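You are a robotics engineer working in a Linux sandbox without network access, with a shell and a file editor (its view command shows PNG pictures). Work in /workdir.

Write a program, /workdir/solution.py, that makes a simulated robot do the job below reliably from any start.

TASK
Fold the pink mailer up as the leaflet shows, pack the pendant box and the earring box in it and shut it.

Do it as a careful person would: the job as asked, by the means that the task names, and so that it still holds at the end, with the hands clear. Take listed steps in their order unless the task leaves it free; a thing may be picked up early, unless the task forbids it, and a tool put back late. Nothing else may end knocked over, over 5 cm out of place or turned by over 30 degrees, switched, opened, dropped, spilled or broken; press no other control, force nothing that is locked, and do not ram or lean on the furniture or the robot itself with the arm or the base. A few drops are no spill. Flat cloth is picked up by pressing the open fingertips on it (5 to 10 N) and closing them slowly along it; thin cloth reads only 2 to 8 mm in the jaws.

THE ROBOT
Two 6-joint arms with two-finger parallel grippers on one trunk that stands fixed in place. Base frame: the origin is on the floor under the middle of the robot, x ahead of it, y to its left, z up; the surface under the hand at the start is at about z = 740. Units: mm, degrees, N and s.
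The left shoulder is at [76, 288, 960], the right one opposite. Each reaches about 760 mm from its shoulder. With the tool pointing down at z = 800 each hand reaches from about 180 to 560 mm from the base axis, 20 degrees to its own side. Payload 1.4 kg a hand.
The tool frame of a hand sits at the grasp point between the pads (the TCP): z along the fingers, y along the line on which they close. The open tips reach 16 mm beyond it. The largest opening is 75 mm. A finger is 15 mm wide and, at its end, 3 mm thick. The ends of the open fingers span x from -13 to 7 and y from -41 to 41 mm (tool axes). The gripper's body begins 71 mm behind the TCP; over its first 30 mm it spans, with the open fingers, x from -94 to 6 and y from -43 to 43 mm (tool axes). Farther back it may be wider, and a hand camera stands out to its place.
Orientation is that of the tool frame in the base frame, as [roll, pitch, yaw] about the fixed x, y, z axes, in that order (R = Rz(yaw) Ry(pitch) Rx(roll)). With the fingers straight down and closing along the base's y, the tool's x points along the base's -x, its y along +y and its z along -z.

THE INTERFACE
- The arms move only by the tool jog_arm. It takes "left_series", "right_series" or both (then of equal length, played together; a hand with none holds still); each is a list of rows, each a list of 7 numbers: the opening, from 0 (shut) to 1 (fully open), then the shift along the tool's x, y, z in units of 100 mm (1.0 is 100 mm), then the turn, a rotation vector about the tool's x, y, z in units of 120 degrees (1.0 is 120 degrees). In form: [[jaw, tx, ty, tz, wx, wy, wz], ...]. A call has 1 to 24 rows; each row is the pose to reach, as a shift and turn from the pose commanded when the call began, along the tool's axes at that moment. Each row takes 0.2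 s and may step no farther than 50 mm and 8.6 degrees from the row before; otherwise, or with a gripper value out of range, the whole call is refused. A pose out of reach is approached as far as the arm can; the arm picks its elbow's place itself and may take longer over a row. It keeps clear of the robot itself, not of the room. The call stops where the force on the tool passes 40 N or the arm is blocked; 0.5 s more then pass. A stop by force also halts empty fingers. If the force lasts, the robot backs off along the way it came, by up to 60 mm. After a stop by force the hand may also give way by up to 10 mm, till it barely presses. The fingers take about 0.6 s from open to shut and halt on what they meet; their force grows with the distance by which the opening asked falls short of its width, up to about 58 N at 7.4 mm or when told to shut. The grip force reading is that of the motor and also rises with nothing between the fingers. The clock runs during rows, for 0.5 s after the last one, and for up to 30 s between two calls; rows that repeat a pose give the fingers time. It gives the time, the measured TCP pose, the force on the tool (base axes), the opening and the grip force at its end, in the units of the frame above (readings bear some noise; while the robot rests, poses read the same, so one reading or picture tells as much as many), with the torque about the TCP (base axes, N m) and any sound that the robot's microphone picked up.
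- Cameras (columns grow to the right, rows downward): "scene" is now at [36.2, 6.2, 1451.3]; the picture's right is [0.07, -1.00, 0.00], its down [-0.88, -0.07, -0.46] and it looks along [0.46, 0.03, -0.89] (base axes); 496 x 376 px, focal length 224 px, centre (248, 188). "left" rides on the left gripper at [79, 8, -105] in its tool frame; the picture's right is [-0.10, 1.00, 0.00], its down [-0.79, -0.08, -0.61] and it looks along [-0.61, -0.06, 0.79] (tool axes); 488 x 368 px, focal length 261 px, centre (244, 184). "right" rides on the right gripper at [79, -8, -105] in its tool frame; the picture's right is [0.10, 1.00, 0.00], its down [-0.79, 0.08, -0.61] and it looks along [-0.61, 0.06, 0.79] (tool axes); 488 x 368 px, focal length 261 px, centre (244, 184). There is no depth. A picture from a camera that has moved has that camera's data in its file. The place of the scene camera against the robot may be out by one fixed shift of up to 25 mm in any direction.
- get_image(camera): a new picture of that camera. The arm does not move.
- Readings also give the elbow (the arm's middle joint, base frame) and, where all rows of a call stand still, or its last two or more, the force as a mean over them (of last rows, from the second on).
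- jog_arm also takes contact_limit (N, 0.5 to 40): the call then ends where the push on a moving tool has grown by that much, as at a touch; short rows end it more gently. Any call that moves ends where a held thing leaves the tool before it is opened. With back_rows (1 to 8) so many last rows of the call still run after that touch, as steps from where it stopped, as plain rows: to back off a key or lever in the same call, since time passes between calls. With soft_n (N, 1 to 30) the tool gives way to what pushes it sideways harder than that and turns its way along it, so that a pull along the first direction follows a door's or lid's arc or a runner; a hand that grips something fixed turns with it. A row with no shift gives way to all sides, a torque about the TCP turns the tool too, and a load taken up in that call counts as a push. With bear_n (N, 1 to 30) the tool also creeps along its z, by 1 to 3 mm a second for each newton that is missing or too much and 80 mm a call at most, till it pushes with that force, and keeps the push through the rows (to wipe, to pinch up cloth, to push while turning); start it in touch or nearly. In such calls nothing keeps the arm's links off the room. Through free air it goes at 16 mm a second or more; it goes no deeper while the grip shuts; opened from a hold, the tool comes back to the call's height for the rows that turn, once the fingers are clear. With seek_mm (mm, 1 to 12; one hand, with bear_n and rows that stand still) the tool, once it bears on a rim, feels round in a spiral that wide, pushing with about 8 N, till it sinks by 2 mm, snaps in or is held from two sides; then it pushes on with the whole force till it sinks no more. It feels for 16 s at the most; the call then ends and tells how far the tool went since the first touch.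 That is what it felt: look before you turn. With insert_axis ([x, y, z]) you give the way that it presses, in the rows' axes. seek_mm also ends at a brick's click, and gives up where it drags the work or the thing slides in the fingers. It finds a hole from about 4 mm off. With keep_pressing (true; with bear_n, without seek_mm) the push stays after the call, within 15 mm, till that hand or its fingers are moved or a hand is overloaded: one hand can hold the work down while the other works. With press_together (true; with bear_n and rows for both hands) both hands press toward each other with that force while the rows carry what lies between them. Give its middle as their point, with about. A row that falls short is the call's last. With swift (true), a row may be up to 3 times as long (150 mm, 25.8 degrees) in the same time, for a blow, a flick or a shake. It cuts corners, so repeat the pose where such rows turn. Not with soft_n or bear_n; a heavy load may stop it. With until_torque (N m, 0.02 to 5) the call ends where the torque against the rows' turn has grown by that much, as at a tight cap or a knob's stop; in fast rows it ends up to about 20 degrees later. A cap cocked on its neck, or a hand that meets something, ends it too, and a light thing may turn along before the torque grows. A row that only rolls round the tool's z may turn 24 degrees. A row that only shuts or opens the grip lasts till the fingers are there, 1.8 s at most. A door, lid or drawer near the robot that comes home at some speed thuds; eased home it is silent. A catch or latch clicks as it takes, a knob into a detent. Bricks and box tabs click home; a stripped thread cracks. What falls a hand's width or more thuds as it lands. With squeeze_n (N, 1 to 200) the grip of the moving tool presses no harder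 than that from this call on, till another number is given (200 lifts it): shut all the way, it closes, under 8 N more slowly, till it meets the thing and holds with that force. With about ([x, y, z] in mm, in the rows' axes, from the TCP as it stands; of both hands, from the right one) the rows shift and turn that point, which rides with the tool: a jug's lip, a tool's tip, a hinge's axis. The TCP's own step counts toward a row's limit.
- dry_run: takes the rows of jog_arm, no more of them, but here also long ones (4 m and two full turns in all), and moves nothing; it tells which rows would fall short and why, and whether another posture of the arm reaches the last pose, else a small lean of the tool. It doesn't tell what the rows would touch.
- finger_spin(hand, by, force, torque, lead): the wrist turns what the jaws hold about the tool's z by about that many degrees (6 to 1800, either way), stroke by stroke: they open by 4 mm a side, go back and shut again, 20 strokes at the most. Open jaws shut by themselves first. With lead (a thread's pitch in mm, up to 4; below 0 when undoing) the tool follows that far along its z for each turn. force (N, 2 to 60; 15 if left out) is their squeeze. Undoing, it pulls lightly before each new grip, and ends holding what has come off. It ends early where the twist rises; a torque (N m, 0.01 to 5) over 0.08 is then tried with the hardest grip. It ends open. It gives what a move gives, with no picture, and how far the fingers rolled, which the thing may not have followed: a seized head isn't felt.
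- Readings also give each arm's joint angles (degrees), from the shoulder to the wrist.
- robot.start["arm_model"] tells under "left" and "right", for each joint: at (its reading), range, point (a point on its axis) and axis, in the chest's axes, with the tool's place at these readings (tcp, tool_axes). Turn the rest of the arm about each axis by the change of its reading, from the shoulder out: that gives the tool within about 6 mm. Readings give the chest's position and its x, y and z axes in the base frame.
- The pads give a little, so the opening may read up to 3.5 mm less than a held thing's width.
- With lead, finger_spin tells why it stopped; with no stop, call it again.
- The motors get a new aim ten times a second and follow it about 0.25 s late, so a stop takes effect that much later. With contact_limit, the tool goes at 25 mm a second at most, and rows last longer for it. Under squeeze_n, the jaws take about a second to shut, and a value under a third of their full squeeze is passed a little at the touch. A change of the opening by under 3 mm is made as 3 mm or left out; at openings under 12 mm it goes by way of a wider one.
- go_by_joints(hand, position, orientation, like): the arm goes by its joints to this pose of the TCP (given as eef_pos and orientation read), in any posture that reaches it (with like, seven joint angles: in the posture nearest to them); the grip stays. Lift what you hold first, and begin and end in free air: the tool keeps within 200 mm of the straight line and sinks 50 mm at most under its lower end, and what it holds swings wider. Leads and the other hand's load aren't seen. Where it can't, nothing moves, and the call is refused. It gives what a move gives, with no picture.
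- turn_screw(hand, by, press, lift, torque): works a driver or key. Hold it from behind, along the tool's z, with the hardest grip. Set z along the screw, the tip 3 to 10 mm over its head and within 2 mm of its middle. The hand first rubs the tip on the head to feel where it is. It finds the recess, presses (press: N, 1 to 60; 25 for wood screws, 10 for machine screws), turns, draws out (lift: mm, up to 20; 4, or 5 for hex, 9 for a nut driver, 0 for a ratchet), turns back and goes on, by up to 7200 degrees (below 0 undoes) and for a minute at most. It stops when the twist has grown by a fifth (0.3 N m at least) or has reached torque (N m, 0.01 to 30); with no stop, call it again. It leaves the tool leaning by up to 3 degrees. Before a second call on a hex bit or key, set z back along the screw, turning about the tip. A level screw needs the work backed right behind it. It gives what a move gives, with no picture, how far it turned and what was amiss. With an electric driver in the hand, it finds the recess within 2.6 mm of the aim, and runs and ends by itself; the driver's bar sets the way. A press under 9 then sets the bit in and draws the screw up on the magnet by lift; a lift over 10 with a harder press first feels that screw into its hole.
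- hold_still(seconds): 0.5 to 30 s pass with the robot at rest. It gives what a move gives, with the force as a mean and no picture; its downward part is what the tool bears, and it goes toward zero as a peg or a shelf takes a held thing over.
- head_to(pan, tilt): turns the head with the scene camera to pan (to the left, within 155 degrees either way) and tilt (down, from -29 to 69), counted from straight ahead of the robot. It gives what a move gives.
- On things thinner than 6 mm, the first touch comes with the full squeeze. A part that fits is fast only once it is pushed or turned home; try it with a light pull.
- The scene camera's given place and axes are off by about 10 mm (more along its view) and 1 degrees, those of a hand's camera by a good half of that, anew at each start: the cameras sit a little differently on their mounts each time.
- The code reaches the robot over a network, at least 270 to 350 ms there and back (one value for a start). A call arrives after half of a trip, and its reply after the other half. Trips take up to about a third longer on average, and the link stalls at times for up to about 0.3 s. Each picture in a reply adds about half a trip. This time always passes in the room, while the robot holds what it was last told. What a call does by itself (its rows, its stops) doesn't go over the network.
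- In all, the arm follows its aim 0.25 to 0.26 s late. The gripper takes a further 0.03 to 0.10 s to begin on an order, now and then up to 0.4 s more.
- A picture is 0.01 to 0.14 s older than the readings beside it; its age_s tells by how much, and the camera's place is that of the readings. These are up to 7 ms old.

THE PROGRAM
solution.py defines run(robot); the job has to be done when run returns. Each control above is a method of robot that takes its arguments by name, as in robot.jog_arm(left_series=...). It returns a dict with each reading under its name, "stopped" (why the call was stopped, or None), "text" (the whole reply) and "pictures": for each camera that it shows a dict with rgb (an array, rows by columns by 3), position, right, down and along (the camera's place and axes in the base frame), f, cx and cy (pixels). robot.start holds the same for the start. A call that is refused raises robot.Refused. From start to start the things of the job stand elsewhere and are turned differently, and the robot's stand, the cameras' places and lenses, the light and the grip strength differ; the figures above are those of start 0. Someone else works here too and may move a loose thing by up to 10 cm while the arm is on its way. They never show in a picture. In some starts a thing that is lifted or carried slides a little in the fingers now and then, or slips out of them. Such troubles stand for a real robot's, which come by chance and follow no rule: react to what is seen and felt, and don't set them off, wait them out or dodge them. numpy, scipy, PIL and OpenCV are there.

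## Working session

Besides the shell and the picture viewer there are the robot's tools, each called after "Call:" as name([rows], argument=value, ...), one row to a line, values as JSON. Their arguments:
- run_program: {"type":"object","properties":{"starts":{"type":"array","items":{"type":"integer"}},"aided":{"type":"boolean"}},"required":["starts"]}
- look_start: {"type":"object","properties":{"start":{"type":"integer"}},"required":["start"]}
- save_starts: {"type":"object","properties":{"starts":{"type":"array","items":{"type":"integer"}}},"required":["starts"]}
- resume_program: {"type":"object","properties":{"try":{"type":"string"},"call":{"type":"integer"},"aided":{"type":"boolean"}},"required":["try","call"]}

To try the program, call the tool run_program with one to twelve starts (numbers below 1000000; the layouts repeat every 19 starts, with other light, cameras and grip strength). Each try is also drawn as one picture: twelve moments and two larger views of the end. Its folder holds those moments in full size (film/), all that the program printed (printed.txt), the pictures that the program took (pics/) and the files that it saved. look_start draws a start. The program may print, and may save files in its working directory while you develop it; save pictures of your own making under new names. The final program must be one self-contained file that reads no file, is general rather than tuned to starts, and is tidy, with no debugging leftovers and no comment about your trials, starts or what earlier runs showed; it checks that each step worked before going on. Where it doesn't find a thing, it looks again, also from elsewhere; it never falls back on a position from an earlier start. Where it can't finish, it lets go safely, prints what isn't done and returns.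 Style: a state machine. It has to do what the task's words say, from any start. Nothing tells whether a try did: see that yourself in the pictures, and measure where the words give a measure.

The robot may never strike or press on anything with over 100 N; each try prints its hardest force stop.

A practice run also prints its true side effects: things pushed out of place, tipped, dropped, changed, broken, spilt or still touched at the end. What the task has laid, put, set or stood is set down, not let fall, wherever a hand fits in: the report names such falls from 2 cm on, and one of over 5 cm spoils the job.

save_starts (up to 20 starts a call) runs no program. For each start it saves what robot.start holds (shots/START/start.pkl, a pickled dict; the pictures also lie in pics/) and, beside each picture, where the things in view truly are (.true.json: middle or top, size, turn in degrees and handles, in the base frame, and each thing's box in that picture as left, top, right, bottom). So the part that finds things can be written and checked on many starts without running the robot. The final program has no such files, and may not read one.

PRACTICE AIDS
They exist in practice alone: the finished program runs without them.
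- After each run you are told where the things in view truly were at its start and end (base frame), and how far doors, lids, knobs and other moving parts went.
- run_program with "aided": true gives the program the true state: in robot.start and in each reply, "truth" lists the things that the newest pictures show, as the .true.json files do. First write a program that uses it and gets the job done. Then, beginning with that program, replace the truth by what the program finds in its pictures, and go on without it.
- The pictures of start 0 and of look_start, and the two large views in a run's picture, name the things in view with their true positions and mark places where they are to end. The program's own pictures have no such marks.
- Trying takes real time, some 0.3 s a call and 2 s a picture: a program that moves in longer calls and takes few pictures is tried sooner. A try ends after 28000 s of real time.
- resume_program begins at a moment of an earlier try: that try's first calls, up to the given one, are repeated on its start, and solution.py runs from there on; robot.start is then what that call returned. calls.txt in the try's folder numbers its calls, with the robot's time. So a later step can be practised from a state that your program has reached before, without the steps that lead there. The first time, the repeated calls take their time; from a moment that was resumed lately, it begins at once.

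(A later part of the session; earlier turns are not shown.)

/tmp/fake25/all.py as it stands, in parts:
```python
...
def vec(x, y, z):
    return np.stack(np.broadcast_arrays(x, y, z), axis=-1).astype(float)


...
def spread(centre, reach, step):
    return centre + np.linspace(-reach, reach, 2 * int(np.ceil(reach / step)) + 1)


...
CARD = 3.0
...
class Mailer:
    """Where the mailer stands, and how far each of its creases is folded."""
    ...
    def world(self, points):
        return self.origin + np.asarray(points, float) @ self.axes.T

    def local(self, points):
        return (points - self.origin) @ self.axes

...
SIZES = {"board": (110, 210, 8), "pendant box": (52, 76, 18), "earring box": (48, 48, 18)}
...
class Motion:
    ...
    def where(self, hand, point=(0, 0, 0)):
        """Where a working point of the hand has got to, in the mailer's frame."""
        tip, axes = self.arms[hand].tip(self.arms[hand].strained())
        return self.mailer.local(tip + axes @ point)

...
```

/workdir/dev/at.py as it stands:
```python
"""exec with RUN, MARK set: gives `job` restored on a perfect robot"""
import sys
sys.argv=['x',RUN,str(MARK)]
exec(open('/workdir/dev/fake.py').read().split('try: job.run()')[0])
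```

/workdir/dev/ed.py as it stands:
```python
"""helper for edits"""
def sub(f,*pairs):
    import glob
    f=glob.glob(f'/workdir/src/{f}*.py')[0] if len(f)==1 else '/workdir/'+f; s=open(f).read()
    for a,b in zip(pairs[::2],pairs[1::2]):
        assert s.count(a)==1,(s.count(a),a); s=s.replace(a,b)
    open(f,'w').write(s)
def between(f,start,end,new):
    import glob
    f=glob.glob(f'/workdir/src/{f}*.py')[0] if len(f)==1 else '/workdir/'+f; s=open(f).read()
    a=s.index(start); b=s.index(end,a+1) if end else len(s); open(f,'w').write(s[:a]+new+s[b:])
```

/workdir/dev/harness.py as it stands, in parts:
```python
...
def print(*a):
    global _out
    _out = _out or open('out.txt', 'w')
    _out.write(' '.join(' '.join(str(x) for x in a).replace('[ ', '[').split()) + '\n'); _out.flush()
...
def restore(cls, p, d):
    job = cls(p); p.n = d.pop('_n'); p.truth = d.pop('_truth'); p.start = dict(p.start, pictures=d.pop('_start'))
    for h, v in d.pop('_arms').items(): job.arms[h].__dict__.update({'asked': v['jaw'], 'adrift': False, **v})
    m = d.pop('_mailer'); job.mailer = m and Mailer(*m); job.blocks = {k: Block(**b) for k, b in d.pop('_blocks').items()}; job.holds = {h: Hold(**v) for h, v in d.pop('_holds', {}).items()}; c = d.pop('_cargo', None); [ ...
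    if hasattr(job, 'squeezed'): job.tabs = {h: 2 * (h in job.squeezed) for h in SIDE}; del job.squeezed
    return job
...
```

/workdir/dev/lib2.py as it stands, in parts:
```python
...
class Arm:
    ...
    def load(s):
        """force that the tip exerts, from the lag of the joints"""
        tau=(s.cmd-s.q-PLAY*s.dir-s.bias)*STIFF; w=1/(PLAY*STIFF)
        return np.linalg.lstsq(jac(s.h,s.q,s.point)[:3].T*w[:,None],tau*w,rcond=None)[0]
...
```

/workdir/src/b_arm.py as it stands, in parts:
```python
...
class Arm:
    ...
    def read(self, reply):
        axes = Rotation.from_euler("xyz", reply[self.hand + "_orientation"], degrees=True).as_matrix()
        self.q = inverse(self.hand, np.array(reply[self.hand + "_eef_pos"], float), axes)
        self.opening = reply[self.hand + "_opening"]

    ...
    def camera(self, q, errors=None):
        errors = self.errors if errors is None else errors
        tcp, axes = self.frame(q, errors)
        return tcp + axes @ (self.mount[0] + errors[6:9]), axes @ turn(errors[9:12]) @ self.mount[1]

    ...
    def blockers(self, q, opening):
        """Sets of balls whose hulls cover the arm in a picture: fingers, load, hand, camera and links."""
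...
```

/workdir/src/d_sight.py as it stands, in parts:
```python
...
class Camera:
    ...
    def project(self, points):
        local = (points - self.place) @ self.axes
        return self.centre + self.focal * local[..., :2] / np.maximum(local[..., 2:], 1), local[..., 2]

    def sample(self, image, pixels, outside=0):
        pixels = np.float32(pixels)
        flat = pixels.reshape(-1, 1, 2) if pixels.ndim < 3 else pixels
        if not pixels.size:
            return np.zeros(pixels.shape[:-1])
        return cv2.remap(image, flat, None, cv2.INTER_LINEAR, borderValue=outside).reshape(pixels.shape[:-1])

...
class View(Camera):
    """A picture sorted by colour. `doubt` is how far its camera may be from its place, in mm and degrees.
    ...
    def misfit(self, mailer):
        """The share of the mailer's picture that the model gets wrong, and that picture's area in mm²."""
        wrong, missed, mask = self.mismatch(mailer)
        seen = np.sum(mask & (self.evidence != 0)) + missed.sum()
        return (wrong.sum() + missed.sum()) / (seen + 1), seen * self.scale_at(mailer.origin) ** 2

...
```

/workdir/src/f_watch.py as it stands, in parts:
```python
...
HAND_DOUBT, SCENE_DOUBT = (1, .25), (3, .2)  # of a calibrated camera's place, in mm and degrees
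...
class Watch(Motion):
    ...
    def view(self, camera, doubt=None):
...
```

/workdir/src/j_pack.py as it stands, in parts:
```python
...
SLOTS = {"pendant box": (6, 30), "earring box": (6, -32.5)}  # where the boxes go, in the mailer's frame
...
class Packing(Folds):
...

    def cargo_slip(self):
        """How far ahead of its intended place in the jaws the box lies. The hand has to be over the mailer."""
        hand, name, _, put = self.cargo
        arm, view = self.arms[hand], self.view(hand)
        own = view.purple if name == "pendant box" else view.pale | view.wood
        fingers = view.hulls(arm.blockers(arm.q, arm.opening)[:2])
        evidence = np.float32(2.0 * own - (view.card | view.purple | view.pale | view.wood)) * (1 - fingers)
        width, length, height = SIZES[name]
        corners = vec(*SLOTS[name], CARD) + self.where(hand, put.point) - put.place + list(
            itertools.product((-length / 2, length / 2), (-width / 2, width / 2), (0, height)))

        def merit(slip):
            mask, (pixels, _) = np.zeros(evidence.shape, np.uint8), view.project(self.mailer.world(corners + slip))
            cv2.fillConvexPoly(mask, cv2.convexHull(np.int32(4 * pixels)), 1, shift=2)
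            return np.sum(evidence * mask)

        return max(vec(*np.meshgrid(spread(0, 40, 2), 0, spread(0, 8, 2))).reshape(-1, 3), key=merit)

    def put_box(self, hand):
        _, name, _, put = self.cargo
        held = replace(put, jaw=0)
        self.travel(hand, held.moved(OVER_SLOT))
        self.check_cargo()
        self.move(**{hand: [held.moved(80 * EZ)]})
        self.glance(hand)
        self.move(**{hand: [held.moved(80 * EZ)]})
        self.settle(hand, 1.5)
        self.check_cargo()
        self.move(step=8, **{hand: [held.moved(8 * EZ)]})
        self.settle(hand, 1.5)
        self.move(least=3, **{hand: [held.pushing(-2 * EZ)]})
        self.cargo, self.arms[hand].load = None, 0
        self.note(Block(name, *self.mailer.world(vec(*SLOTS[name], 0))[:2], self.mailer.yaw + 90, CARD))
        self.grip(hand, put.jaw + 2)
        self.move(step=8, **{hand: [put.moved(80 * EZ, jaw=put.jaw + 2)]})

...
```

```bash
cd /workdir && cat old/harness.py | sed -n 1,200p | cut -c1-220; cat dev/mk.py; cat dev/fake.py | cut -c1-200
```

```text
import pickle, base64, builtins, time, traceback
np.set_printoptions(precision=1, suppress=True, linewidth=200)
_out = None
def print(*a):
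    global _out
    _out = _out or open('out.txt', 'w')
    _out.write(' '.join(' '.join(str(x) for x in a).replace('[ ', '[').split()) + '\n'); _out.flush()
def short(n): return ''.join(w[0] for w in n.replace('lid wing', 'wing').replace('lid','Lid').split())
class Proxy:
    def __init__(s, robot, calls): s.r, s.n, s.start, s.Refused, s.last, s.log, s.job, s.truth = robot, calls, robot.start, robot.Refused, robot.start, [], None, robot.start.get('truth')
    def __getattr__(s, name):
        def call(**k):
            r = getattr(s.r, name)(**k); s.n += 1
            if name == 'get_image':
                s.truth = r.get('truth'); p = dict(r['pictures'][k['camera']]); p['rgb'] = cv2.imencode('.png', p['rgb'])[1]
                s.log.append((s.n, k['camera'], p, {h: (a.q, a.opening, a.errors) for h, a in s.job.arms.items()}, s.truth, s.job.mailer and (s.job.mailer.x, s.job.mailer.y, s.job.mailer.yaw, dict(s.job.mailer.folds))))
            elif name != 'dry_run':
                s.last = r
                tx = [l for l in r['text'].split('\n') if l.split(':')[0] not in r and not l.startswith('stops so') and 'allow a turn' not in l and l.strip()]
                tx += [l for l in r['text'].split('\n') if 'short' in l]
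                if tx or r['stopped'] or r.get('sound'): print('  TEXT', s.n, r['stopped'], r.get('sound'), tx)
            return r
        return call
def true_mailer(truth, old):
    T = {t['name'].replace('pink mailer ', ''): t for t in truth}
    m = (old or Mailer(400, 100, 0)).folded({k: t['now'] for k, t in T.items() if 'now' in t})
    A, Bw = [], []
    MID = {'front wall': (-85.4, 0), 'back wall': (85.6, 0), 'lid': (169.6, 0), 'tuck flap': (251.5, 0)}
    for h, s in SIDE.items(): MID.update({h + ' front ear': (-84.1, s * 108.7), h + ' back ear': (84.1, s * 108.7), h + ' outer wall': (0, s * 119.8), h + ' wall top': (0, s * 154.7), h + ' inner wall': (0, s * 189.1)})
    for k, t in T.items():
        if k == 'pink mailer': A += [np.zeros(3)]; Bw += [t['centre']]
        elif k in MID and all(n in T or n == 'base' for n in (PANELS[k].parent, PANELS[PANELS[k].parent].parent or 'base')): A += [m.place(k, (*MID[k], 1.5))]; Bw += [t['centre']]
    if len(A) < 3: return m, T
    A, Bw = np.array(A)[:, :2], np.array(Bw)[:, :2]; a, b = A - A.mean(0), Bw - Bw.mean(0)
    yaw = atan2((a[:, 0] * b[:, 1] - a[:, 1] * b[:, 0]).sum(), (a * b).sum()); c = Bw.mean(0) - turn(yaw * EZ)[:2, :2] @ A.mean(0)
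    return replace(m, x=c[0], y=c[1], yaw=yaw), T
def brief(m): return f'{m.x:.1f} {m.y:.1f} {m.yaw:.1f} ' + ' '.join(f'{short(k)}={v:.0f}' for k, v in m.folds.items() if abs(v) > 1.5)
class Dev:
    def peek(s, *cams, keep=True, tag=''):
        truth = []
        for c in cams or ('scene',): s.robot.get_image(camera=c); truth += s.robot.truth or []
        if not truth: return
        m, s.T = true_mailer(truth, s.mailer); p = s.T.get('pink mailer', {})
        print(f'#{s.robot.n} {tag} true', brief(m), f"tilt {p.get('tilt')} z {p['centre'][2]}" if p.get('tilt') else '')
        if not keep: s.mailer = m
        return m
    def show(s, *hands):
        for h in hands:
            a = s.arms[h]; M = s.mailer.axes; c = Chain(h, a.q); tau = (a.command - a.q - PLAY * a.drift - a.trim) * STIFFNESS; w = 1 / (PLAY * STIFFNESS)
            J = np.array([c.torques(c.tcp + c.axes @ TIP, e) for e in np.eye(3)]).T
            print(f'   {s.robot.n}', h[0], 'at', s.where(h), 'err', (a.tip()[0] - a.tip(a.target)[0]) @ M, 'load', np.linalg.lstsq(J * w[:, None], tau * w, rcond=None)[0] @ M, 'op', a.opening, 'ft', np.array(s.robot.last
    def mark(s, name):
        d = {k: v for k, v in s.__dict__.items() if k not in ('robot', 'arms', 'mailer')}
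        d['_arms'] = {h: a.__dict__ for h, a in s.arms.items()}; d['_mailer'] = s.mailer and s.mailer.__dict__; d['_n'] = s.robot.n
        pickle.dump(d, open(f'mark_{name}.pkl', 'wb')); print(f'== mark {name} call {s.robot.n} t={s.robot.last["time"]:.0f}')
def launch(robot, cls, body):
    d = pickle.loads(base64.b64decode(STATE)) if STATE else None
    p = Proxy(robot, d['_n'] if d else 0)
    if d:
        job = cls.__new__(cls); job.robot = p; job.arms = {}
        for h, v in d.pop('_arms').items(): job.arms[h] = Arm.__new__(Arm); job.arms[h].__dict__.update(v)
        m = d.pop('_mailer'); job.mailer = m and Mailer(**m); job.__dict__.update(d)
    else: job = cls(p)
    p.job = job
    try: body(job)
    except Exception:
        print(traceback.format_exc()[-900:]); builtins.print('FAILED', traceback.format_exc()[-300:])
    finally: pickle.dump(p.log, open('log.pkl', 'wb'))
def describe(R):
    lean = np.degrees(np.arccos(np.clip(-R[2, 2], -1, 1))); toward = atan2(-R[1, 2], -R[0, 2]) % 360
    x = turn(-lean * heading(toward + 90)) @ R[:, 0]
    return f'c{atan2(x[1], x[0]) % 360:.0f} l{lean:.0f} t{toward:.0f}'
class Dev2(Dev):
    def note(s, hand, cost, aims, back=()):
        a, o = s.arms[hand], s.arms[OTHER[hand]]; Q = np.array([s.posture(hand, m) for m in aims]); J = np.array([m.jaw for m in aims]); d = [describe(m.axes) for m in aims]
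        def low(v): return f'{v.min():.0f}@{v.argmin()}'
        print('plan', hand[0], 'cost', np.round(np.sum(cost), 1), *[x for i, x in enumerate(d) if i == 0 or x != d[i - 1] and (i % 2 == 0 or i == len(d) - 1)], '| jm', low(joint_margin(Q)), 'table', low(a.headroom(Q, J.m
              'card', low(a.clearance(Q, J, s.mailer.outline())[1]), 'arm', low(np.min(a.clearance(Q, J, o.outline(o.q, o.jaw)), 0)), *(['back', np.round(back).astype(int)] if len(back) else [aims[0].place]))
    def explain(s, h, options):
        for aims in options[:16]:
            Q = np.array([s.posture(h, m) for m in aims]); jm = joint_margin(Q); k = jm.argmin(); print('  opt', jm.astype(int), Q[k].astype(int), describe(aims[k].axes))
    def look_held(s, h): s.show(h); s.peek(h, tag='held')
    def see(s, expect={}, cams=('scene',), tag=''):
        s.mailer = s.mailer.folded(expect); s.peek(*cams, keep=False, tag=tag)
    def begin(s):
        for h in SIDE: s.arms[h].errors = np.array(CAL[h]); s.arms[h].errors[14] -= 1.2 * SIDE[h]
        s.peek('scene', keep=False)
FAKE = False
L, Rr = 'left', 'right'
"""mk.py experiment [run mark]: builds solution.py; with a mark, for resuming."""
import sys,glob,base64,pickle,os
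os.chdir('/workdir')
src=''.join(open(f).read() for f in sorted(glob.glob('src/[a-y]_*.py'))); state=''; mark=''
if len(sys.argv)>2:
    r=sys.argv[2].split('.'); run=glob.glob(f'runs/{int(r[0]):03d}_'+(f'start{r[1]}' if r[1:] else '*'))[0]; mark=sys.argv[3]; b=open(f'{run}/mark_{mark}.pkl','rb').read(); state=base64.b64encode(b).decode(); print('resume',os.path.basename(run),'call',pickle.loads(b)['_n'])
open('solution.py','w').write(src+f'STATE={state!r}\nMARK={mark!r}\n'+open('dev/harness.py').read()+open(f'dev/{sys.argv[1]}.py').read()+(f'STOP={os.environ["STOP"]!r}\n' if 'STOP' in os.environ else ''))
"""fake.py run [mark]: plans the whole job from a mark with a robot that follows perfectly."""
import sys,pickle,glob,os,types,numpy as np
run=glob.glob(f'/workdir/runs/{sys.argv[1]}')[0]; mark=sys.argv[2] if len(sys.argv)>2 else '2'; n=int(run.split('start')[1])
src=''.join(open(f).read() for f in sorted(glob.glob('/workdir/src/[a-y]_*.py')))+open('/workdir/dev/harness.py').read()+open('/workdir/dev/j1.py').read()
src=src.replace('        return sum(terms)','        self.terms = terms; return sum(terms)')
os.makedirs(f'/tmp/fake{n}',exist_ok=True); os.chdir(f'/tmp/fake{n}'); open('all.py','w').write(src)
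m=types.ModuleType('sol'); sys.modules['sol']=m; exec(compile(src,'all.py','exec'),m.__dict__); globals().update({k:v for k,v in m.__dict__.items() if not k.startswith('__') and k not in ('run','print
m.print=lambda *a: print(' '.join(' '.join(str(x) for x in a).replace('[ ','[').split()),flush=True); m.save_mark=lambda *a:None
if len(sys.argv)>3: m.STOP=sys.argv[3]
m.TROUBLES=0; m.STOP=sys.argv[3] if len(sys.argv)>3 else ''; WHY=float(os.environ.get('WHY',60))
class Fake:
    class Refused(Exception): pass
    def __init__(s): s.start=pickle.load(open(f'/workdir/shots/{n%19}/start.pkl','rb')); s.t=0; s.width=0
    def jog_arm(s,**k):
        s.t+=max(len(v) for n,v in k.items() if 'series' in n)*.2+.8; r=dict(s.start,time=s.t,stopped=None,text='')
        for h,a in s.job.arms.items():
            c=Chain(h,a.target); r[h+'_eef_pos']=c.tcp; r[h+'_orientation']=Rotation.from_matrix(c.axes).as_euler('xyz',degrees=True); r[h+'_opening']=a.jaw
        return r
class F(D):
    def look(s,hand,unsure):
        s.swing(hand,s.viewpoint(hand,[u for u in unsure if 'top' not in u],np.diag(doubts({**dict.fromkeys(unsure,8),'place':8,'yaw':2.5})**2),[]),s.arms[hand].jaw)
    def best(s,hand,options,touched=(),others=None,bias=0):
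        s.ctx=(touched,others); 
        try: return super().best(hand,options,touched,others,bias)
        finally: s.ctx=None
    def accept(s,hand,costs,aims):
        if getattr(s,'ctx',None) and max(costs)>WHY:
            for k,(c,a) in enumerate(zip(costs,aims)):
                if c>WHY:
                    q=s.posture(hand,a)[None]; s.cost(hand,q,a.jaw,np.array([a.force],float),s.mailer.folded(a.folds),*s.ctx)
                    print('     aim',k,'joint/table/things/other/body/fingers/cmd/lead',np.array(s.terms)[:,0].round().astype(int),'q',q[0].round().astype(int))
        super().accept(hand,costs,aims)
    def glance(s,hand): pass
    def seat_tabs(s,*a): s.clicks+=2; super().seat_tabs(*a)
    def relocate(s): pass
    def check_cargo(s): pass
    def view(s,*a): return None
    def pick_out(s,*a): return True
    def where(s,hand,point=(0,0,0)):
        tip,axes=s.arms[hand].tip(); return s.mailer.local(tip+axes@point)
    def grip(s,hand,jaw,squeeze=200):
        o=Job.grip(s,hand,jaw,squeeze); return o if jaw else 66 if squeeze==7 else 9
    def course(s,goal):
        c=super().course(goal); print('   course to',brief(replace(goal,folds={})),'gap %.0f from %.0f'%(min(map(s.gap,c)),s.gap(s.mailer))); return c
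f=Fake(); p=Proxy(f,0); job=restore(F,p,pickle.load(open(f'{run}/mark_{mark}.pkl','rb'))); p.job=f.job=job; job.calibrated=True; job.troubles=0; job.attempts.clear(); p.truth={}
try: job.run()
except SystemError: print('STOPPED')
print('end calls',p.n,'t',round(f.t),'cpu',round(time.process_time()))
```

```bash
cd /workdir && cat dev/harness.py | cut -c1-240 | head -70; cat > dev/cg.py <<'E'
RUN,MARK='129_start38',25
exec(open('/workdir/dev/at.py').read())
import cv2
for run in sorted(glob.glob('/workdir/runs/12[79]_*')):
  marks=sorted((pickle.load(open(f,'rb')) for f in glob.glob(run+'/mark_*.pkl')),key=lambda d:d['_n'])
  for n,cam,pic,st,truth,mm in pickle.load(open(f'{run}/log.pkl','rb')):
    if cam=='right' and 45<st['right'][1]<53:
        d=[d for d in marks if d['_n']<n][-1]
        if not d.get('cargo') or n-d['_n']>6: continue
        job=restore(F,p,dict(d)); job.mailer=Mailer(*mm); arm=job.arms['right']; arm.q,arm.opening=st['right'][:2]
        pic=dict(pic); pic['rgb']=cv2.imdecode(pic['rgb'],1)
        v=View(pic,*arm.camera(arm.q),job.blockers('right',arm.q),HAND_DOUBT,(job.casts['right'],1))
        job.view=lambda h:v
        t=[t for t in truth if t['name']==job.cargo[1]][0]
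        true=job.mailer.local(np.array(t['centre'])+np.r_[d['gauge'][:2],0])-(vec(*SLOTS[t['name']],CARD+9)+job.where('right',job.cargo[3].point)-job.cargo[3].place)
        t0=time.time(); s=job.cargo_slip()
        print(run[14:],n,t['name'][:4],s,'true',true.round(1),'misfit %.3f'%v.misfit(job.mailer)[0],'%.2f'%(time.time()-t0))
E
python3 dev/cg.py 2>&1 | tail -50
```

```text
import pickle, base64, builtins, time, traceback
np.set_printoptions(precision=1, suppress=True, linewidth=200)
_out = None
def print(*a):
    global _out
    _out = _out or open('out.txt', 'w')
    _out.write(' '.join(' '.join(str(x) for x in a).replace('[ ', '[').split()) + '\n'); _out.flush()
def short(n): return ''.join(w[0] for w in n.replace('lid wing', 'wing').replace('lid','Lid').split())
class Proxy:
    def __init__(s, robot, calls): s.r, s.n, s.start, s.Refused, s.last, s.log, s.job, s.truth = robot, calls, robot.start, robot.Refused, robot.start, [], None, {}
    def __getattr__(s, name):
        def call(**k):
            r = getattr(s.r, name)(**k); s.n += 1
            if name == 'get_image':
                s.truth.update({t['name']: dict(t, n=s.n) for t in r.get('truth') or []}); p = dict(r['pictures'][k['camera']]); p['rgb'] = cv2.imencode('.png', p['rgb'])[1]
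                s.log.append((s.n, k['camera'], p, {h: (a.q, a.opening, a.errors) for h, a in s.job.arms.items()}, r.get('truth'), s.job.mailer and (s.job.mailer.x, s.job.mailer.y, s.job.mailer.yaw, dict(s.job.mailer.folds))))
            elif name != 'dry_run':
                was, s.last = s.last, r
                for l in r['text'].split('\n'):
                    if re.search('sound|click|thud|crack', l): print('   SOUND', s.n, l[:120], {k: v for k, v in r.items() if 'sound' in k})
                if r['stopped'] or 'short' in r['text']: 
                    print('  TEXT', s.n, (r['stopped'] or '')[:70], [l[:150] for l in r['text'].split('\n') if 'short' in l])
                    for h in SIDE:
                        if h + '_series' not in k and s.job.holding(h): print('    idle', h, 'moved', np.subtract(r[h + '_eef_pos'], was[h + '_eef_pos']), 'F', was[h + '_ft_force'], r[h + '_ft_force'], r['stopped'])
                    if 'left the tool' not in r['text']:
                        for h in SIDE:
                            if h + '_series' in k: print('   ', h, 'q', np.round(r[h + '_joint angles']), 'from', s.job.arms[h].q.round(), 'to', s.job.arms[h].command.round(), 'at', r[h + '_eef_pos'], 'F', r[h + '_ft_force'], 'rows', len(k[
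            return r
        return call
def true_mailer(truth, old):
    T = {t['name'].replace('pink mailer ', ''): t for t in truth}
    m = (old or Mailer(400, 100, 0)).folded({k: t['now'] for k, t in T.items() if 'now' in t})
    A, Bw = [], []
    MID = {'front wall': (-85.4, 0), 'back wall': (85.6, 0), 'lid': (169.6, 0), 'tuck flap': (251.5, 0)}
    for h, s in SIDE.items(): MID.update({h + ' front ear': (-84.1, s * 108.7), h + ' back ear': (84.1, s * 108.7), h + ' outer wall': (0, s * 119.8), h + ' wall top': (0, s * 154.7), h + ' inner wall': (0, s * 189.1)})
    for k, t in T.items():
        if k == 'pink mailer': A += [np.zeros(3)]; Bw += [t['centre']]
        elif k in MID and all(n in T or n == 'base' for n in (PANELS[k].parent, PANELS[PANELS[k].parent].parent or 'base')): A += [m.place(k, (*MID[k], 1.5))]; Bw += [t['centre']]
    if len(A) < 3: return m, T
    A, Bw = np.array(A)[:, :2], np.array(Bw)[:, :2]; a, b = A - A.mean(0), Bw - Bw.mean(0)
    yaw = atan2((a[:, 0] * b[:, 1] - a[:, 1] * b[:, 0]).sum(), (a * b).sum()); c = Bw.mean(0) - turn(yaw * EZ)[:2, :2] @ A.mean(0)
    return replace(m, x=c[0], y=c[1], yaw=yaw), T
def brief(m): return f'{m.x:.1f} {m.y:.1f} {m.yaw:.1f} ' + ' '.join(f'{short(k)}={v:.0f}' for k, v in m.folds.items() if abs(v) > 1.5)
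def save_mark(s, name):
    d = {k: v for k, v in s.__dict__.items() if k not in ('robot', 'arms', 'mailer', 'blocks', 'seen', 'holds', 'cargo')}
    d['_holds'] = {h: v.__dict__ for h, v in getattr(s, 'holds', {}).items()}; c = getattr(s, 'cargo', None); d['_cargo'] = c and (*c[:3], c[3].__dict__)
    d['_arms'] = {h: a.__dict__ for h, a in s.arms.items()}; d['_mailer'] = s.mailer and (s.mailer.x, s.mailer.y, s.mailer.yaw, s.mailer.folds); d['_n'] = s.robot.n
    d['_blocks'] = {k: b.__dict__ for k, b in s.blocks.items()}; d['_truth'] = s.robot.truth; d['_start'] = {h: {k: (v if k != 'rgb' else np.zeros((368, 488, 0))) for k, v in s.robot.start['pictures'][h].items()} for h in SIDE}
    pickle.dump(d, open(f'mark_{name}.pkl', 'wb'))
def restore(cls, p, d):
    job = cls(p); p.n = d.pop('_n'); p.truth = d.pop('_truth'); p.start = dict(p.start, pictures=d.pop('_start'))
    for h, v in d.pop('_arms').items(): job.arms[h].__dict__.update({'asked': v['jaw'], 'adrift': False, **v})
    m = d.pop('_mailer'); job.mailer = m and Mailer(*m); job.blocks = {k: Block(**b) for k, b in d.pop('_blocks').items()}; job.holds = {h: Hold(**v) for h, v in d.pop('_holds', {}).items()}; c = d.pop('_cargo', None); [setattr(v, 'place', 
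    if hasattr(job, 'squeezed'): job.tabs = {h: 2 * (h in job.squeezed) for h in SIDE}; del job.squeezed
    return job
def launch(robot, cls, body):
    d = pickle.loads(base64.b64decode(STATE)) if STATE else None
    if d and 'pictures' not in robot.start or d and not all(h in robot.start['pictures'] for h in SIDE): robot.start['pictures'] = d['_start']
    p = Proxy(robot, 0); job = restore(cls, p, d) if d else cls(p); p.job = job; t = time.process_time(); w = time.time()
    try: body(job)
    except Exception:
        print(traceback.format_exc()[-700:] if 'SystemError' not in traceback.format_exc() else 'STOPPED')
    finally: print(f'END cpu {time.process_time() - t:.0f} wall {time.time() - w:.0f} calls {p.n}'); pickle.dump(p.log, open('log.pkl', 'wb'))
```

```bash
cd /workdir && sed -i "s/d.get('cargo')/d.get('_cargo')/" dev/cg.py && sed -i "s/^    if hasattr(job, 'squeezed').*/    if hasattr(job, 'casts'): job.balances = {k: (v, 1) for k, v in job.casts.items()}/" dev/harness.py && python3 dev/cg.py 2>&1 | tail -50
```

```text
127_start23 445 pend [6. 0. 2.] true [0.7 1.2 1.1] misfit 0.029 0.04
127_start23 475 earr [ 4.  0. -4.] true [-6.7  0.5  0.1] misfit 0.038 0.04
127_start24 472 pend [28.  0. -8.] true [0.6 0.1 0.3] misfit 0.018 0.04
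127_start24 498 earr [16.  0. -6.] true [0.5 0.5 1.1] misfit 0.004 0.04
127_start25 440 pend [40.  0.  0.] true [2.2 2.  2.1] misfit 0.003 0.04
127_start26 464 pend [2. 0. 0.] true [-1.3 -3.6 -0.3] misfit 0.002 0.04
127_start26 498 earr [12.  0. -6.] true [-0.3 -3.8 -0.4] misfit 0.010 0.04
127_start29 471 pend [10.  0.  0.] true [5.4 2.1 1.3] misfit 0.005 0.04
127_start29 498 earr [18.  0. -8.] true [1.6 3.3 1. ] misfit 0.010 0.04
127_start31 468 pend [40.  0. -6.] true [ 0.8 -1.1 -0. ] misfit 0.025 0.04
127_start31 494 earr [16.  0. -4.] true [ 0.3 -0.7  0.5] misfit 0.031 0.04
127_start32 429 pend [28.  0. -4.] true [3.3 3.2 2.2] misfit 0.004 0.04
127_start32 464 earr [10.  0. -6.] true [-0.1  3.8  0.2] misfit 0.009 0.04
129_start22 433 pend [2. 0. 2.] true [-0.3  1.2  0.9] misfit 0.028 0.04
129_start22 462 earr [ 8.  0. -2.] true [0.5 0.7 0.7] misfit 0.009 0.04
129_start25 523 pend [40.  0. -8.] true [ 2.7  0.6 -2.3] misfit 0.004 0.05
129_start25 556 earr [24.  0. -8.] true [-0.3  0.1 -1.6] misfit 0.006 0.04
129_start34 416 pend [24.  0. -4.] true [-4.4  0.7  3.3] misfit 0.004 0.04
129_start34 447 earr [10.  0. -2.] true [-2.3 -0.1  2.9] misfit 0.003 0.04
129_start35 455 pend [40.  0.  0.] true [0.8 2.9 0.5] misfit 0.000 0.04
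129_start35 485 earr [10.  0. -4.] true [-5.9  2.8  2.5] misfit 0.007 0.04
129_start36 429 pend [20.  0. -6.] true [-1.1  2.7  0.7] misfit 0.018 0.04
129_start36 462 earr [14.  0. -6.] true [4.1 5.  0.3] misfit 0.037 0.04
129_start37 440 pend [16.  0. -4.] true [ 2.1 -0.3  0.4] misfit 0.003 0.04
129_start37 467 earr [ 8.  0. -4.] true [-4.6 -0.5  0.1] misfit 0.002 0.04
129_start38 432 pend [30.  0. -6.] true [ 1.8 -0.5  2.7] misfit 0.005 0.04
129_start38 459 earr [ 8.  0. -6.] true [-9.1  0.   2.5] misfit 0.042 0.04
129_start39 425 pend [40.  0.  2.] true [30.7 -0.1  0.9] misfit 0.070 0.05
129_start39 431 pend [40.  0.  2.] true [30.9  0.3 -0.4] misfit 0.100 0.04
129_start39 434 pend [40.  0.  4.] true [29.4 14.1 -1.8] misfit 0.104 0.04
129_start39 447 pend [22.  0.  8.] true [22.9 24.4  2.1] misfit 0.004 0.04
129_start39 464 pend [6. 0. 8.] true [13.1 30.8  7.5] misfit 0.015 0.04
129_start39 466 pend [40.  0. -8.] true [ 32.4   8.5 -11.9] misfit 0.025 0.04
129_start40 433 pend [40.  0. -8.] true [-0.1  0.6 -1.9] misfit 0.011 0.05
129_start40 464 earr [ 0.  0. -2.] true [-6.2  1.2  0.4] misfit 0.009 0.05
129_start40 467 earr [ 8.  0. -8.] true [-3.8 -1.6 -0.4] misfit 0.009 0.05
129_start40 476 earr [ 6.  0. -6.] true [-7.3  1.1  0.3] misfit 0.004 0.05
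129_start40 482 earr [ 0.  0. -2.] true [-6.5  1.5 -0.4] misfit 0.020 0.04
129_start40 492 earr [ 0.  0. -4.] true [-5.4  1.6 -3. ] misfit 0.006 0.05
129_start40 495 earr [-26.   0.   8.] true [-4.9  2.  -3.8] misfit 0.010 0.04
```

```bash
cd /workdir && python3 - <<'E'
s=open('dev/cg.py').read()
s=s.replace("for run in sorted","ims=[]\nfor run in sorted")
s+='''        if len(ims)<12 and run[-2:] in ('24','25','31','35','39','40') and n-d['_n']<6 and sum(1 for i in ims if i[0]==run)<2:
            im=cv2.convertScaleAbs(pic['rgb'][...,::-1],alpha=1.6); W,Ln,H=SIZES[t['name']]
            own=v.purple if t['name'][0]=='p' else v.pale|v.wood
            im[own]=im[own]*.5+[0,120,0]
            c=vec(*SLOTS[t['name']],CARD)+job.where('right',job.cargo[3].point)-job.cargo[3].place+list(itertools.product((-Ln/2,Ln/2),(-W/2,W/2),(0,H)))
            for sl,col in ((true,(255,255,0)),(s,(0,0,255))):
                cv2.polylines(im,[cv2.convexHull(np.int32(v.project(job.mailer.world(c+sl))[0]))],True,col,1)
            ims.append((run,cv2.resize(im[80:270,130:370],None,fx=1.5,fy=1.5)))
ims=[i for _,i in ims]; ims+=[0*ims[0]]*(12-len(ims))
cv2.imwrite('/workdir/v/a.png',np.vstack([np.hstack(ims[i:i+4]) for i in (0,4,8)]))
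'''
open('dev/cg.py','w').write(s)
E
python3 dev/cg.py 2>&1 | tail -1
```

```text
129_start40 495 earr [-26.   0.   8.] true [-4.9  2.  -3.8] misfit 0.010 0.04
```

View /workdir/v/a.png

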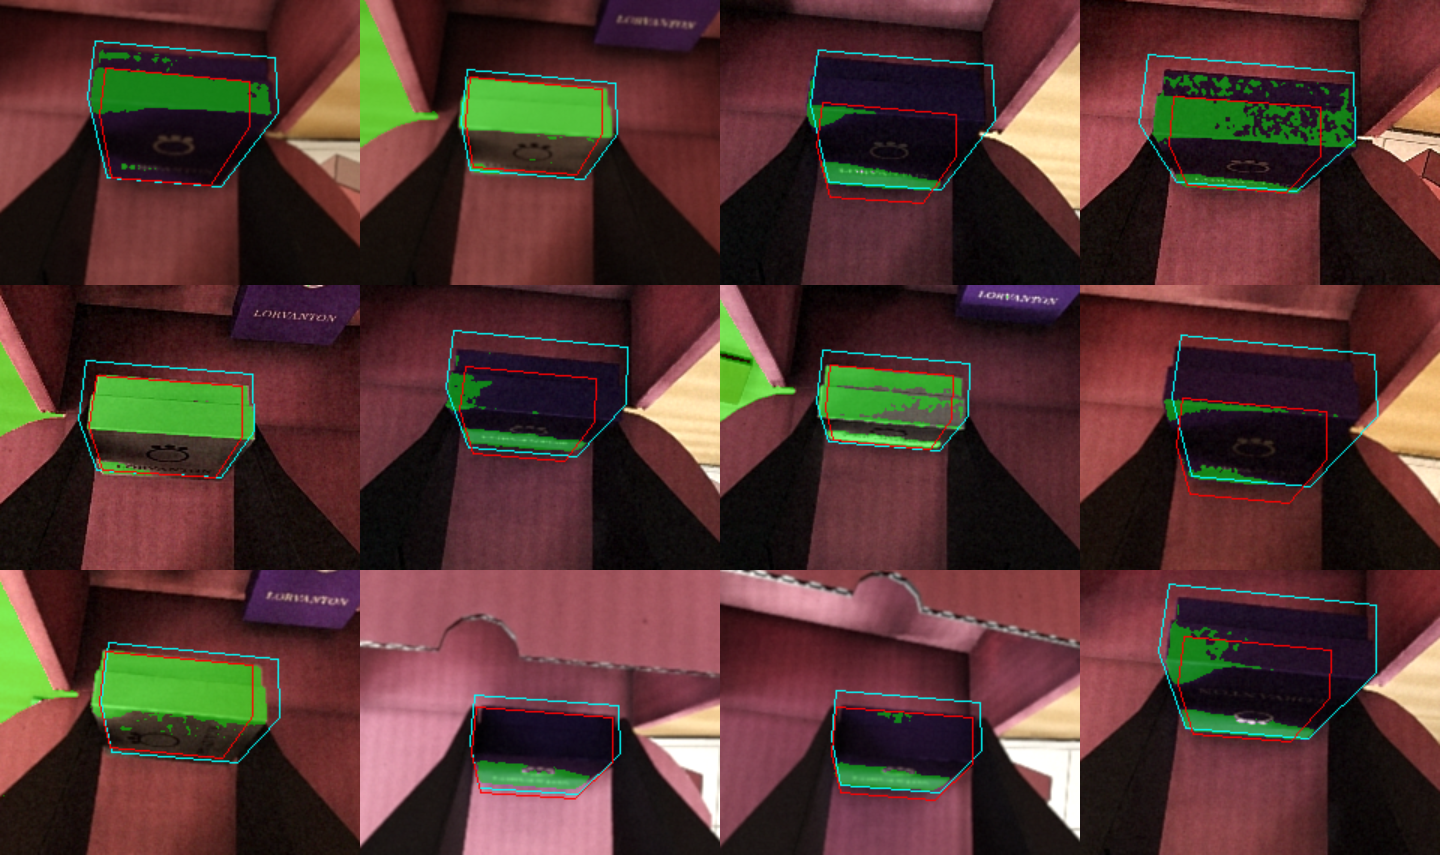

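```bash
cd /workdir && cat > /tmp/e.py <<'E'
exec(open('/workdir/dev/ed.py').read())
between('j','''        arm, view = self.arms[hand], self.view(hand)
        own =''','''        def merit(slip)''','''        view, (width, length, height) = self.view(hand), SIZES[name]
        evidence = np.where(view.card, -1, view.yellow < (.1 if name == "pendant box" else 1))
        corners = vec(*SLOTS[name], CARD) + self.where(hand, put.point) - put.place + list(
            itertools.product((2 - length / 2, length / 2), (-width / 4, width / 4), (2, height)))

''')
sub('j','spread(0, 8, 2))','spread(0, 6, 2))')
E
python3 /tmp/e.py; sed -i "s/own=v.purple if t\['name'\]\[0\]=='p' else v.pale|v.wood/own=~v.card\&(v.yellow<(.1 if t['name'][0]=='p' else 1))/" dev/cg.py; python3 dev/cg.py | cut -d' ' -f1-13 | sed 's/misfit.*//' | paste - -
```

```text
127_start23 445 pend [-6.  0.  6.] true [0.7 1.2 1.1] 	127_start23 475 earr [-18.   0.   6.] true [-6.7 
127_start24 472 pend [0. 0. 6.] true [0.6 0.1 0.3] 	127_start24 498 earr [-10.   0.   6.] true [0.5 0.5
127_start25 440 pend [-4.  0.  6.] true [2.2 2.  2.1]	127_start26 464 pend [-14.   0.   6.] true [-1.3 -3.6
127_start26 498 earr [-12.   0.   6.] true [-0.3 -3.8	127_start29 471 pend [-4.  0.  6.] true [5.4 2.1 1.3] 
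127_start29 498 earr [-10.   0.   6.] true [1.6 3.3	127_start31 468 pend [10.  0.  4.] true [ 0.8 -1.1 -0.
127_start31 494 earr [-8.  0.  6.] true [ 0.3 -0.7 	127_start32 429 pend [-4.  0.  6.] true [3.3 3.2 2.2] 
127_start32 464 earr [-16.   0.   6.] true [-0.1 	129_start22 433 pend [-10.   0.   6.] true [-0.3 
129_start22 462 earr [-14.   0.   6.] true [0.5 0.7	129_start25 523 pend [40.  0.  4.] true [ 2.7  0.6
129_start25 556 earr [-12.   0.   6.] true [-0.3 	129_start34 416 pend [0. 0. 6.] true [-4.4  0.7  3.3] 
129_start34 447 earr [-10.   0.   6.] true [-2.3 -0.1	129_start35 455 pend [22.  0.  6.] true [0.8 2.9 0.5] 
129_start35 485 earr [-14.   0.   6.] true [-5.9 	129_start36 429 pend [-2.  0.  6.] true [-1.1  2.7 
129_start36 462 earr [-10.   0.   6.] true [4.1 5.	129_start37 440 pend [-4.  0.  4.] true [ 2.1 -0.3 
129_start37 467 earr [-18.   0.   6.] true [-4.6 -0.5	129_start38 432 pend [4. 0. 6.] true [ 1.8 -0.5  2.7] 
129_start38 459 earr [-16.   0.   6.] true [-9.1 	129_start39 425 pend [38.  0.  4.] true [30.7 -0.1  0.9]
129_start39 431 pend [40.  0.  6.] true [30.9  0.3 -0.4]	129_start39 434 pend [22.  0.  6.] true [29.4 14.1 -1.8] 
129_start39 447 pend [-22.   0.   6.] true [22.9 24.4	129_start39 464 pend [-40.   0.   6.] true [13.1 30.8
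129_start39 466 pend [32.  0.  6.] true [ 32.4  	129_start40 433 pend [-12.   0.   6.] true [-0.1 
129_start40 464 earr [-16.   0.   6.] true [-6.2 	129_start40 467 earr [-10.   0.   6.] true [-3.8 -1.6
129_start40 476 earr [-16.   0.   6.] true [-7.3 	129_start40 482 earr [-16.   0.   6.] true [-6.5 
129_start40 492 earr [-20.   0.   6.] true [-5.4 	129_start40 495 earr [-26.   0.   6.] true [-4.9 
```

```bash
cd /workdir && cat > /tmp/e.py <<'E'
exec(open('/workdir/dev/ed.py').read())
between('j','''    def cargo_slip''','''    def put_box(self''','''    def cargo_slip(self):
        """How far ahead of its intended place in the jaws the box lies, by where its near edge shows against the card."""
        hand, name, _, put = self.cargo
        view, slips, (width, length, _) = self.view(hand), spread(0, 45, 1), SIZES[name]
        edge = vec(*SLOTS[name], CARD) + self.where(hand, put.point) - put.place + vec(1 - length / 2, 0, 1)
        pixels, _ = view.project(self.mailer.world(edge + vec(slips[:, None], spread(0, width / 4, 1), 0)))
        like_card = view.yellow if name == "pendant box" else view.pink / np.exp(view.shade)
        return slips[gaussian_filter1d(view.sample(like_card, pixels).mean(1), 2.5, order=1).argmin()]

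''')
E
python3 /tmp/e.py; sed -i "s/for sl,col in ((true,(255,255,0)),(s,(0,0,255)))/for sl,col in ((true,(255,255,0)),(s*EX,(0,0,255)))/; s/; s=job.cargo_slip()/; s=job.cargo_slip()/; s/,'true',true.round(1),.*/,'true',true.round(),'err',round(s-true[0]))/" dev/cg.py; python3 dev/cg.py | paste - -
```

```text
127_start23 445 pend 6.0 true [1. 1. 1.] err 5	127_start23 475 earr -6.0 true [-7.  0.  0.] err 1
127_start24 472 pend 1.0 true [1. 0. 0.] err 0	127_start24 498 earr 2.0 true [0. 0. 1.] err 2
127_start25 440 pend 6.0 true [2. 2. 2.] err 4	127_start26 464 pend -1.0 true [-1. -4. -0.] err 0
127_start26 498 earr 0.0 true [-0. -4. -0.] err 0	127_start29 471 pend 7.0 true [5. 2. 1.] err 2
127_start29 498 earr 1.0 true [2. 3. 1.] err -1	127_start31 468 pend 5.0 true [ 1. -1. -0.] err 4
127_start31 494 earr 5.0 true [ 0. -1.  1.] err 5	127_start32 429 pend 6.0 true [3. 3. 2.] err 3
127_start32 464 earr -3.0 true [-0.  4.  0.] err -3	129_start22 433 pend 2.0 true [-0.  1.  1.] err 2
129_start22 462 earr 0.0 true [0. 1. 1.] err 0	129_start25 523 pend 7.0 true [ 3.  1. -2.] err 4
129_start25 556 earr 3.0 true [-0.  0. -2.] err 3	129_start34 416 pend 1.0 true [-4.  1.  3.] err 5
129_start34 447 earr 2.0 true [-2. -0.  3.] err 4	129_start35 455 pend 4.0 true [1. 3. 1.] err 3
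129_start35 485 earr -1.0 true [-6.  3.  2.] err 5	129_start36 429 pend 1.0 true [-1.  3.  1.] err 2
129_start36 462 earr 1.0 true [4. 5. 0.] err -3	129_start37 440 pend 4.0 true [ 2. -0.  0.] err 2
129_start37 467 earr -4.0 true [-5. -0.  0.] err 1	129_start38 432 pend 6.0 true [ 2. -1.  3.] err 4
129_start38 459 earr -5.0 true [-9.  0.  2.] err 4	129_start39 425 pend 40.0 true [31. -0.  1.] err 9
129_start39 431 pend 40.0 true [31.  0. -0.] err 9	129_start39 434 pend -21.0 true [29. 14. -2.] err -50
129_start39 447 pend 38.0 true [23. 24.  2.] err 15	129_start39 464 pend 41.0 true [13. 31.  8.] err 28
129_start39 466 pend 35.0 true [ 32.   9. -12.] err 3	129_start40 433 pend 0.0 true [-0.  1. -2.] err 0
129_start40 464 earr -5.0 true [-6.  1.  0.] err 1	129_start40 467 earr -2.0 true [-4. -2. -0.] err 2
129_start40 476 earr -5.0 true [-7.  1.  0.] err 2	129_start40 482 earr -6.0 true [-6.  2. -0.] err 0
129_start40 492 earr -9.0 true [-5.  2. -3.] err -4	129_start40 495 earr -16.0 true [-5.  2. -4.] err -11
```

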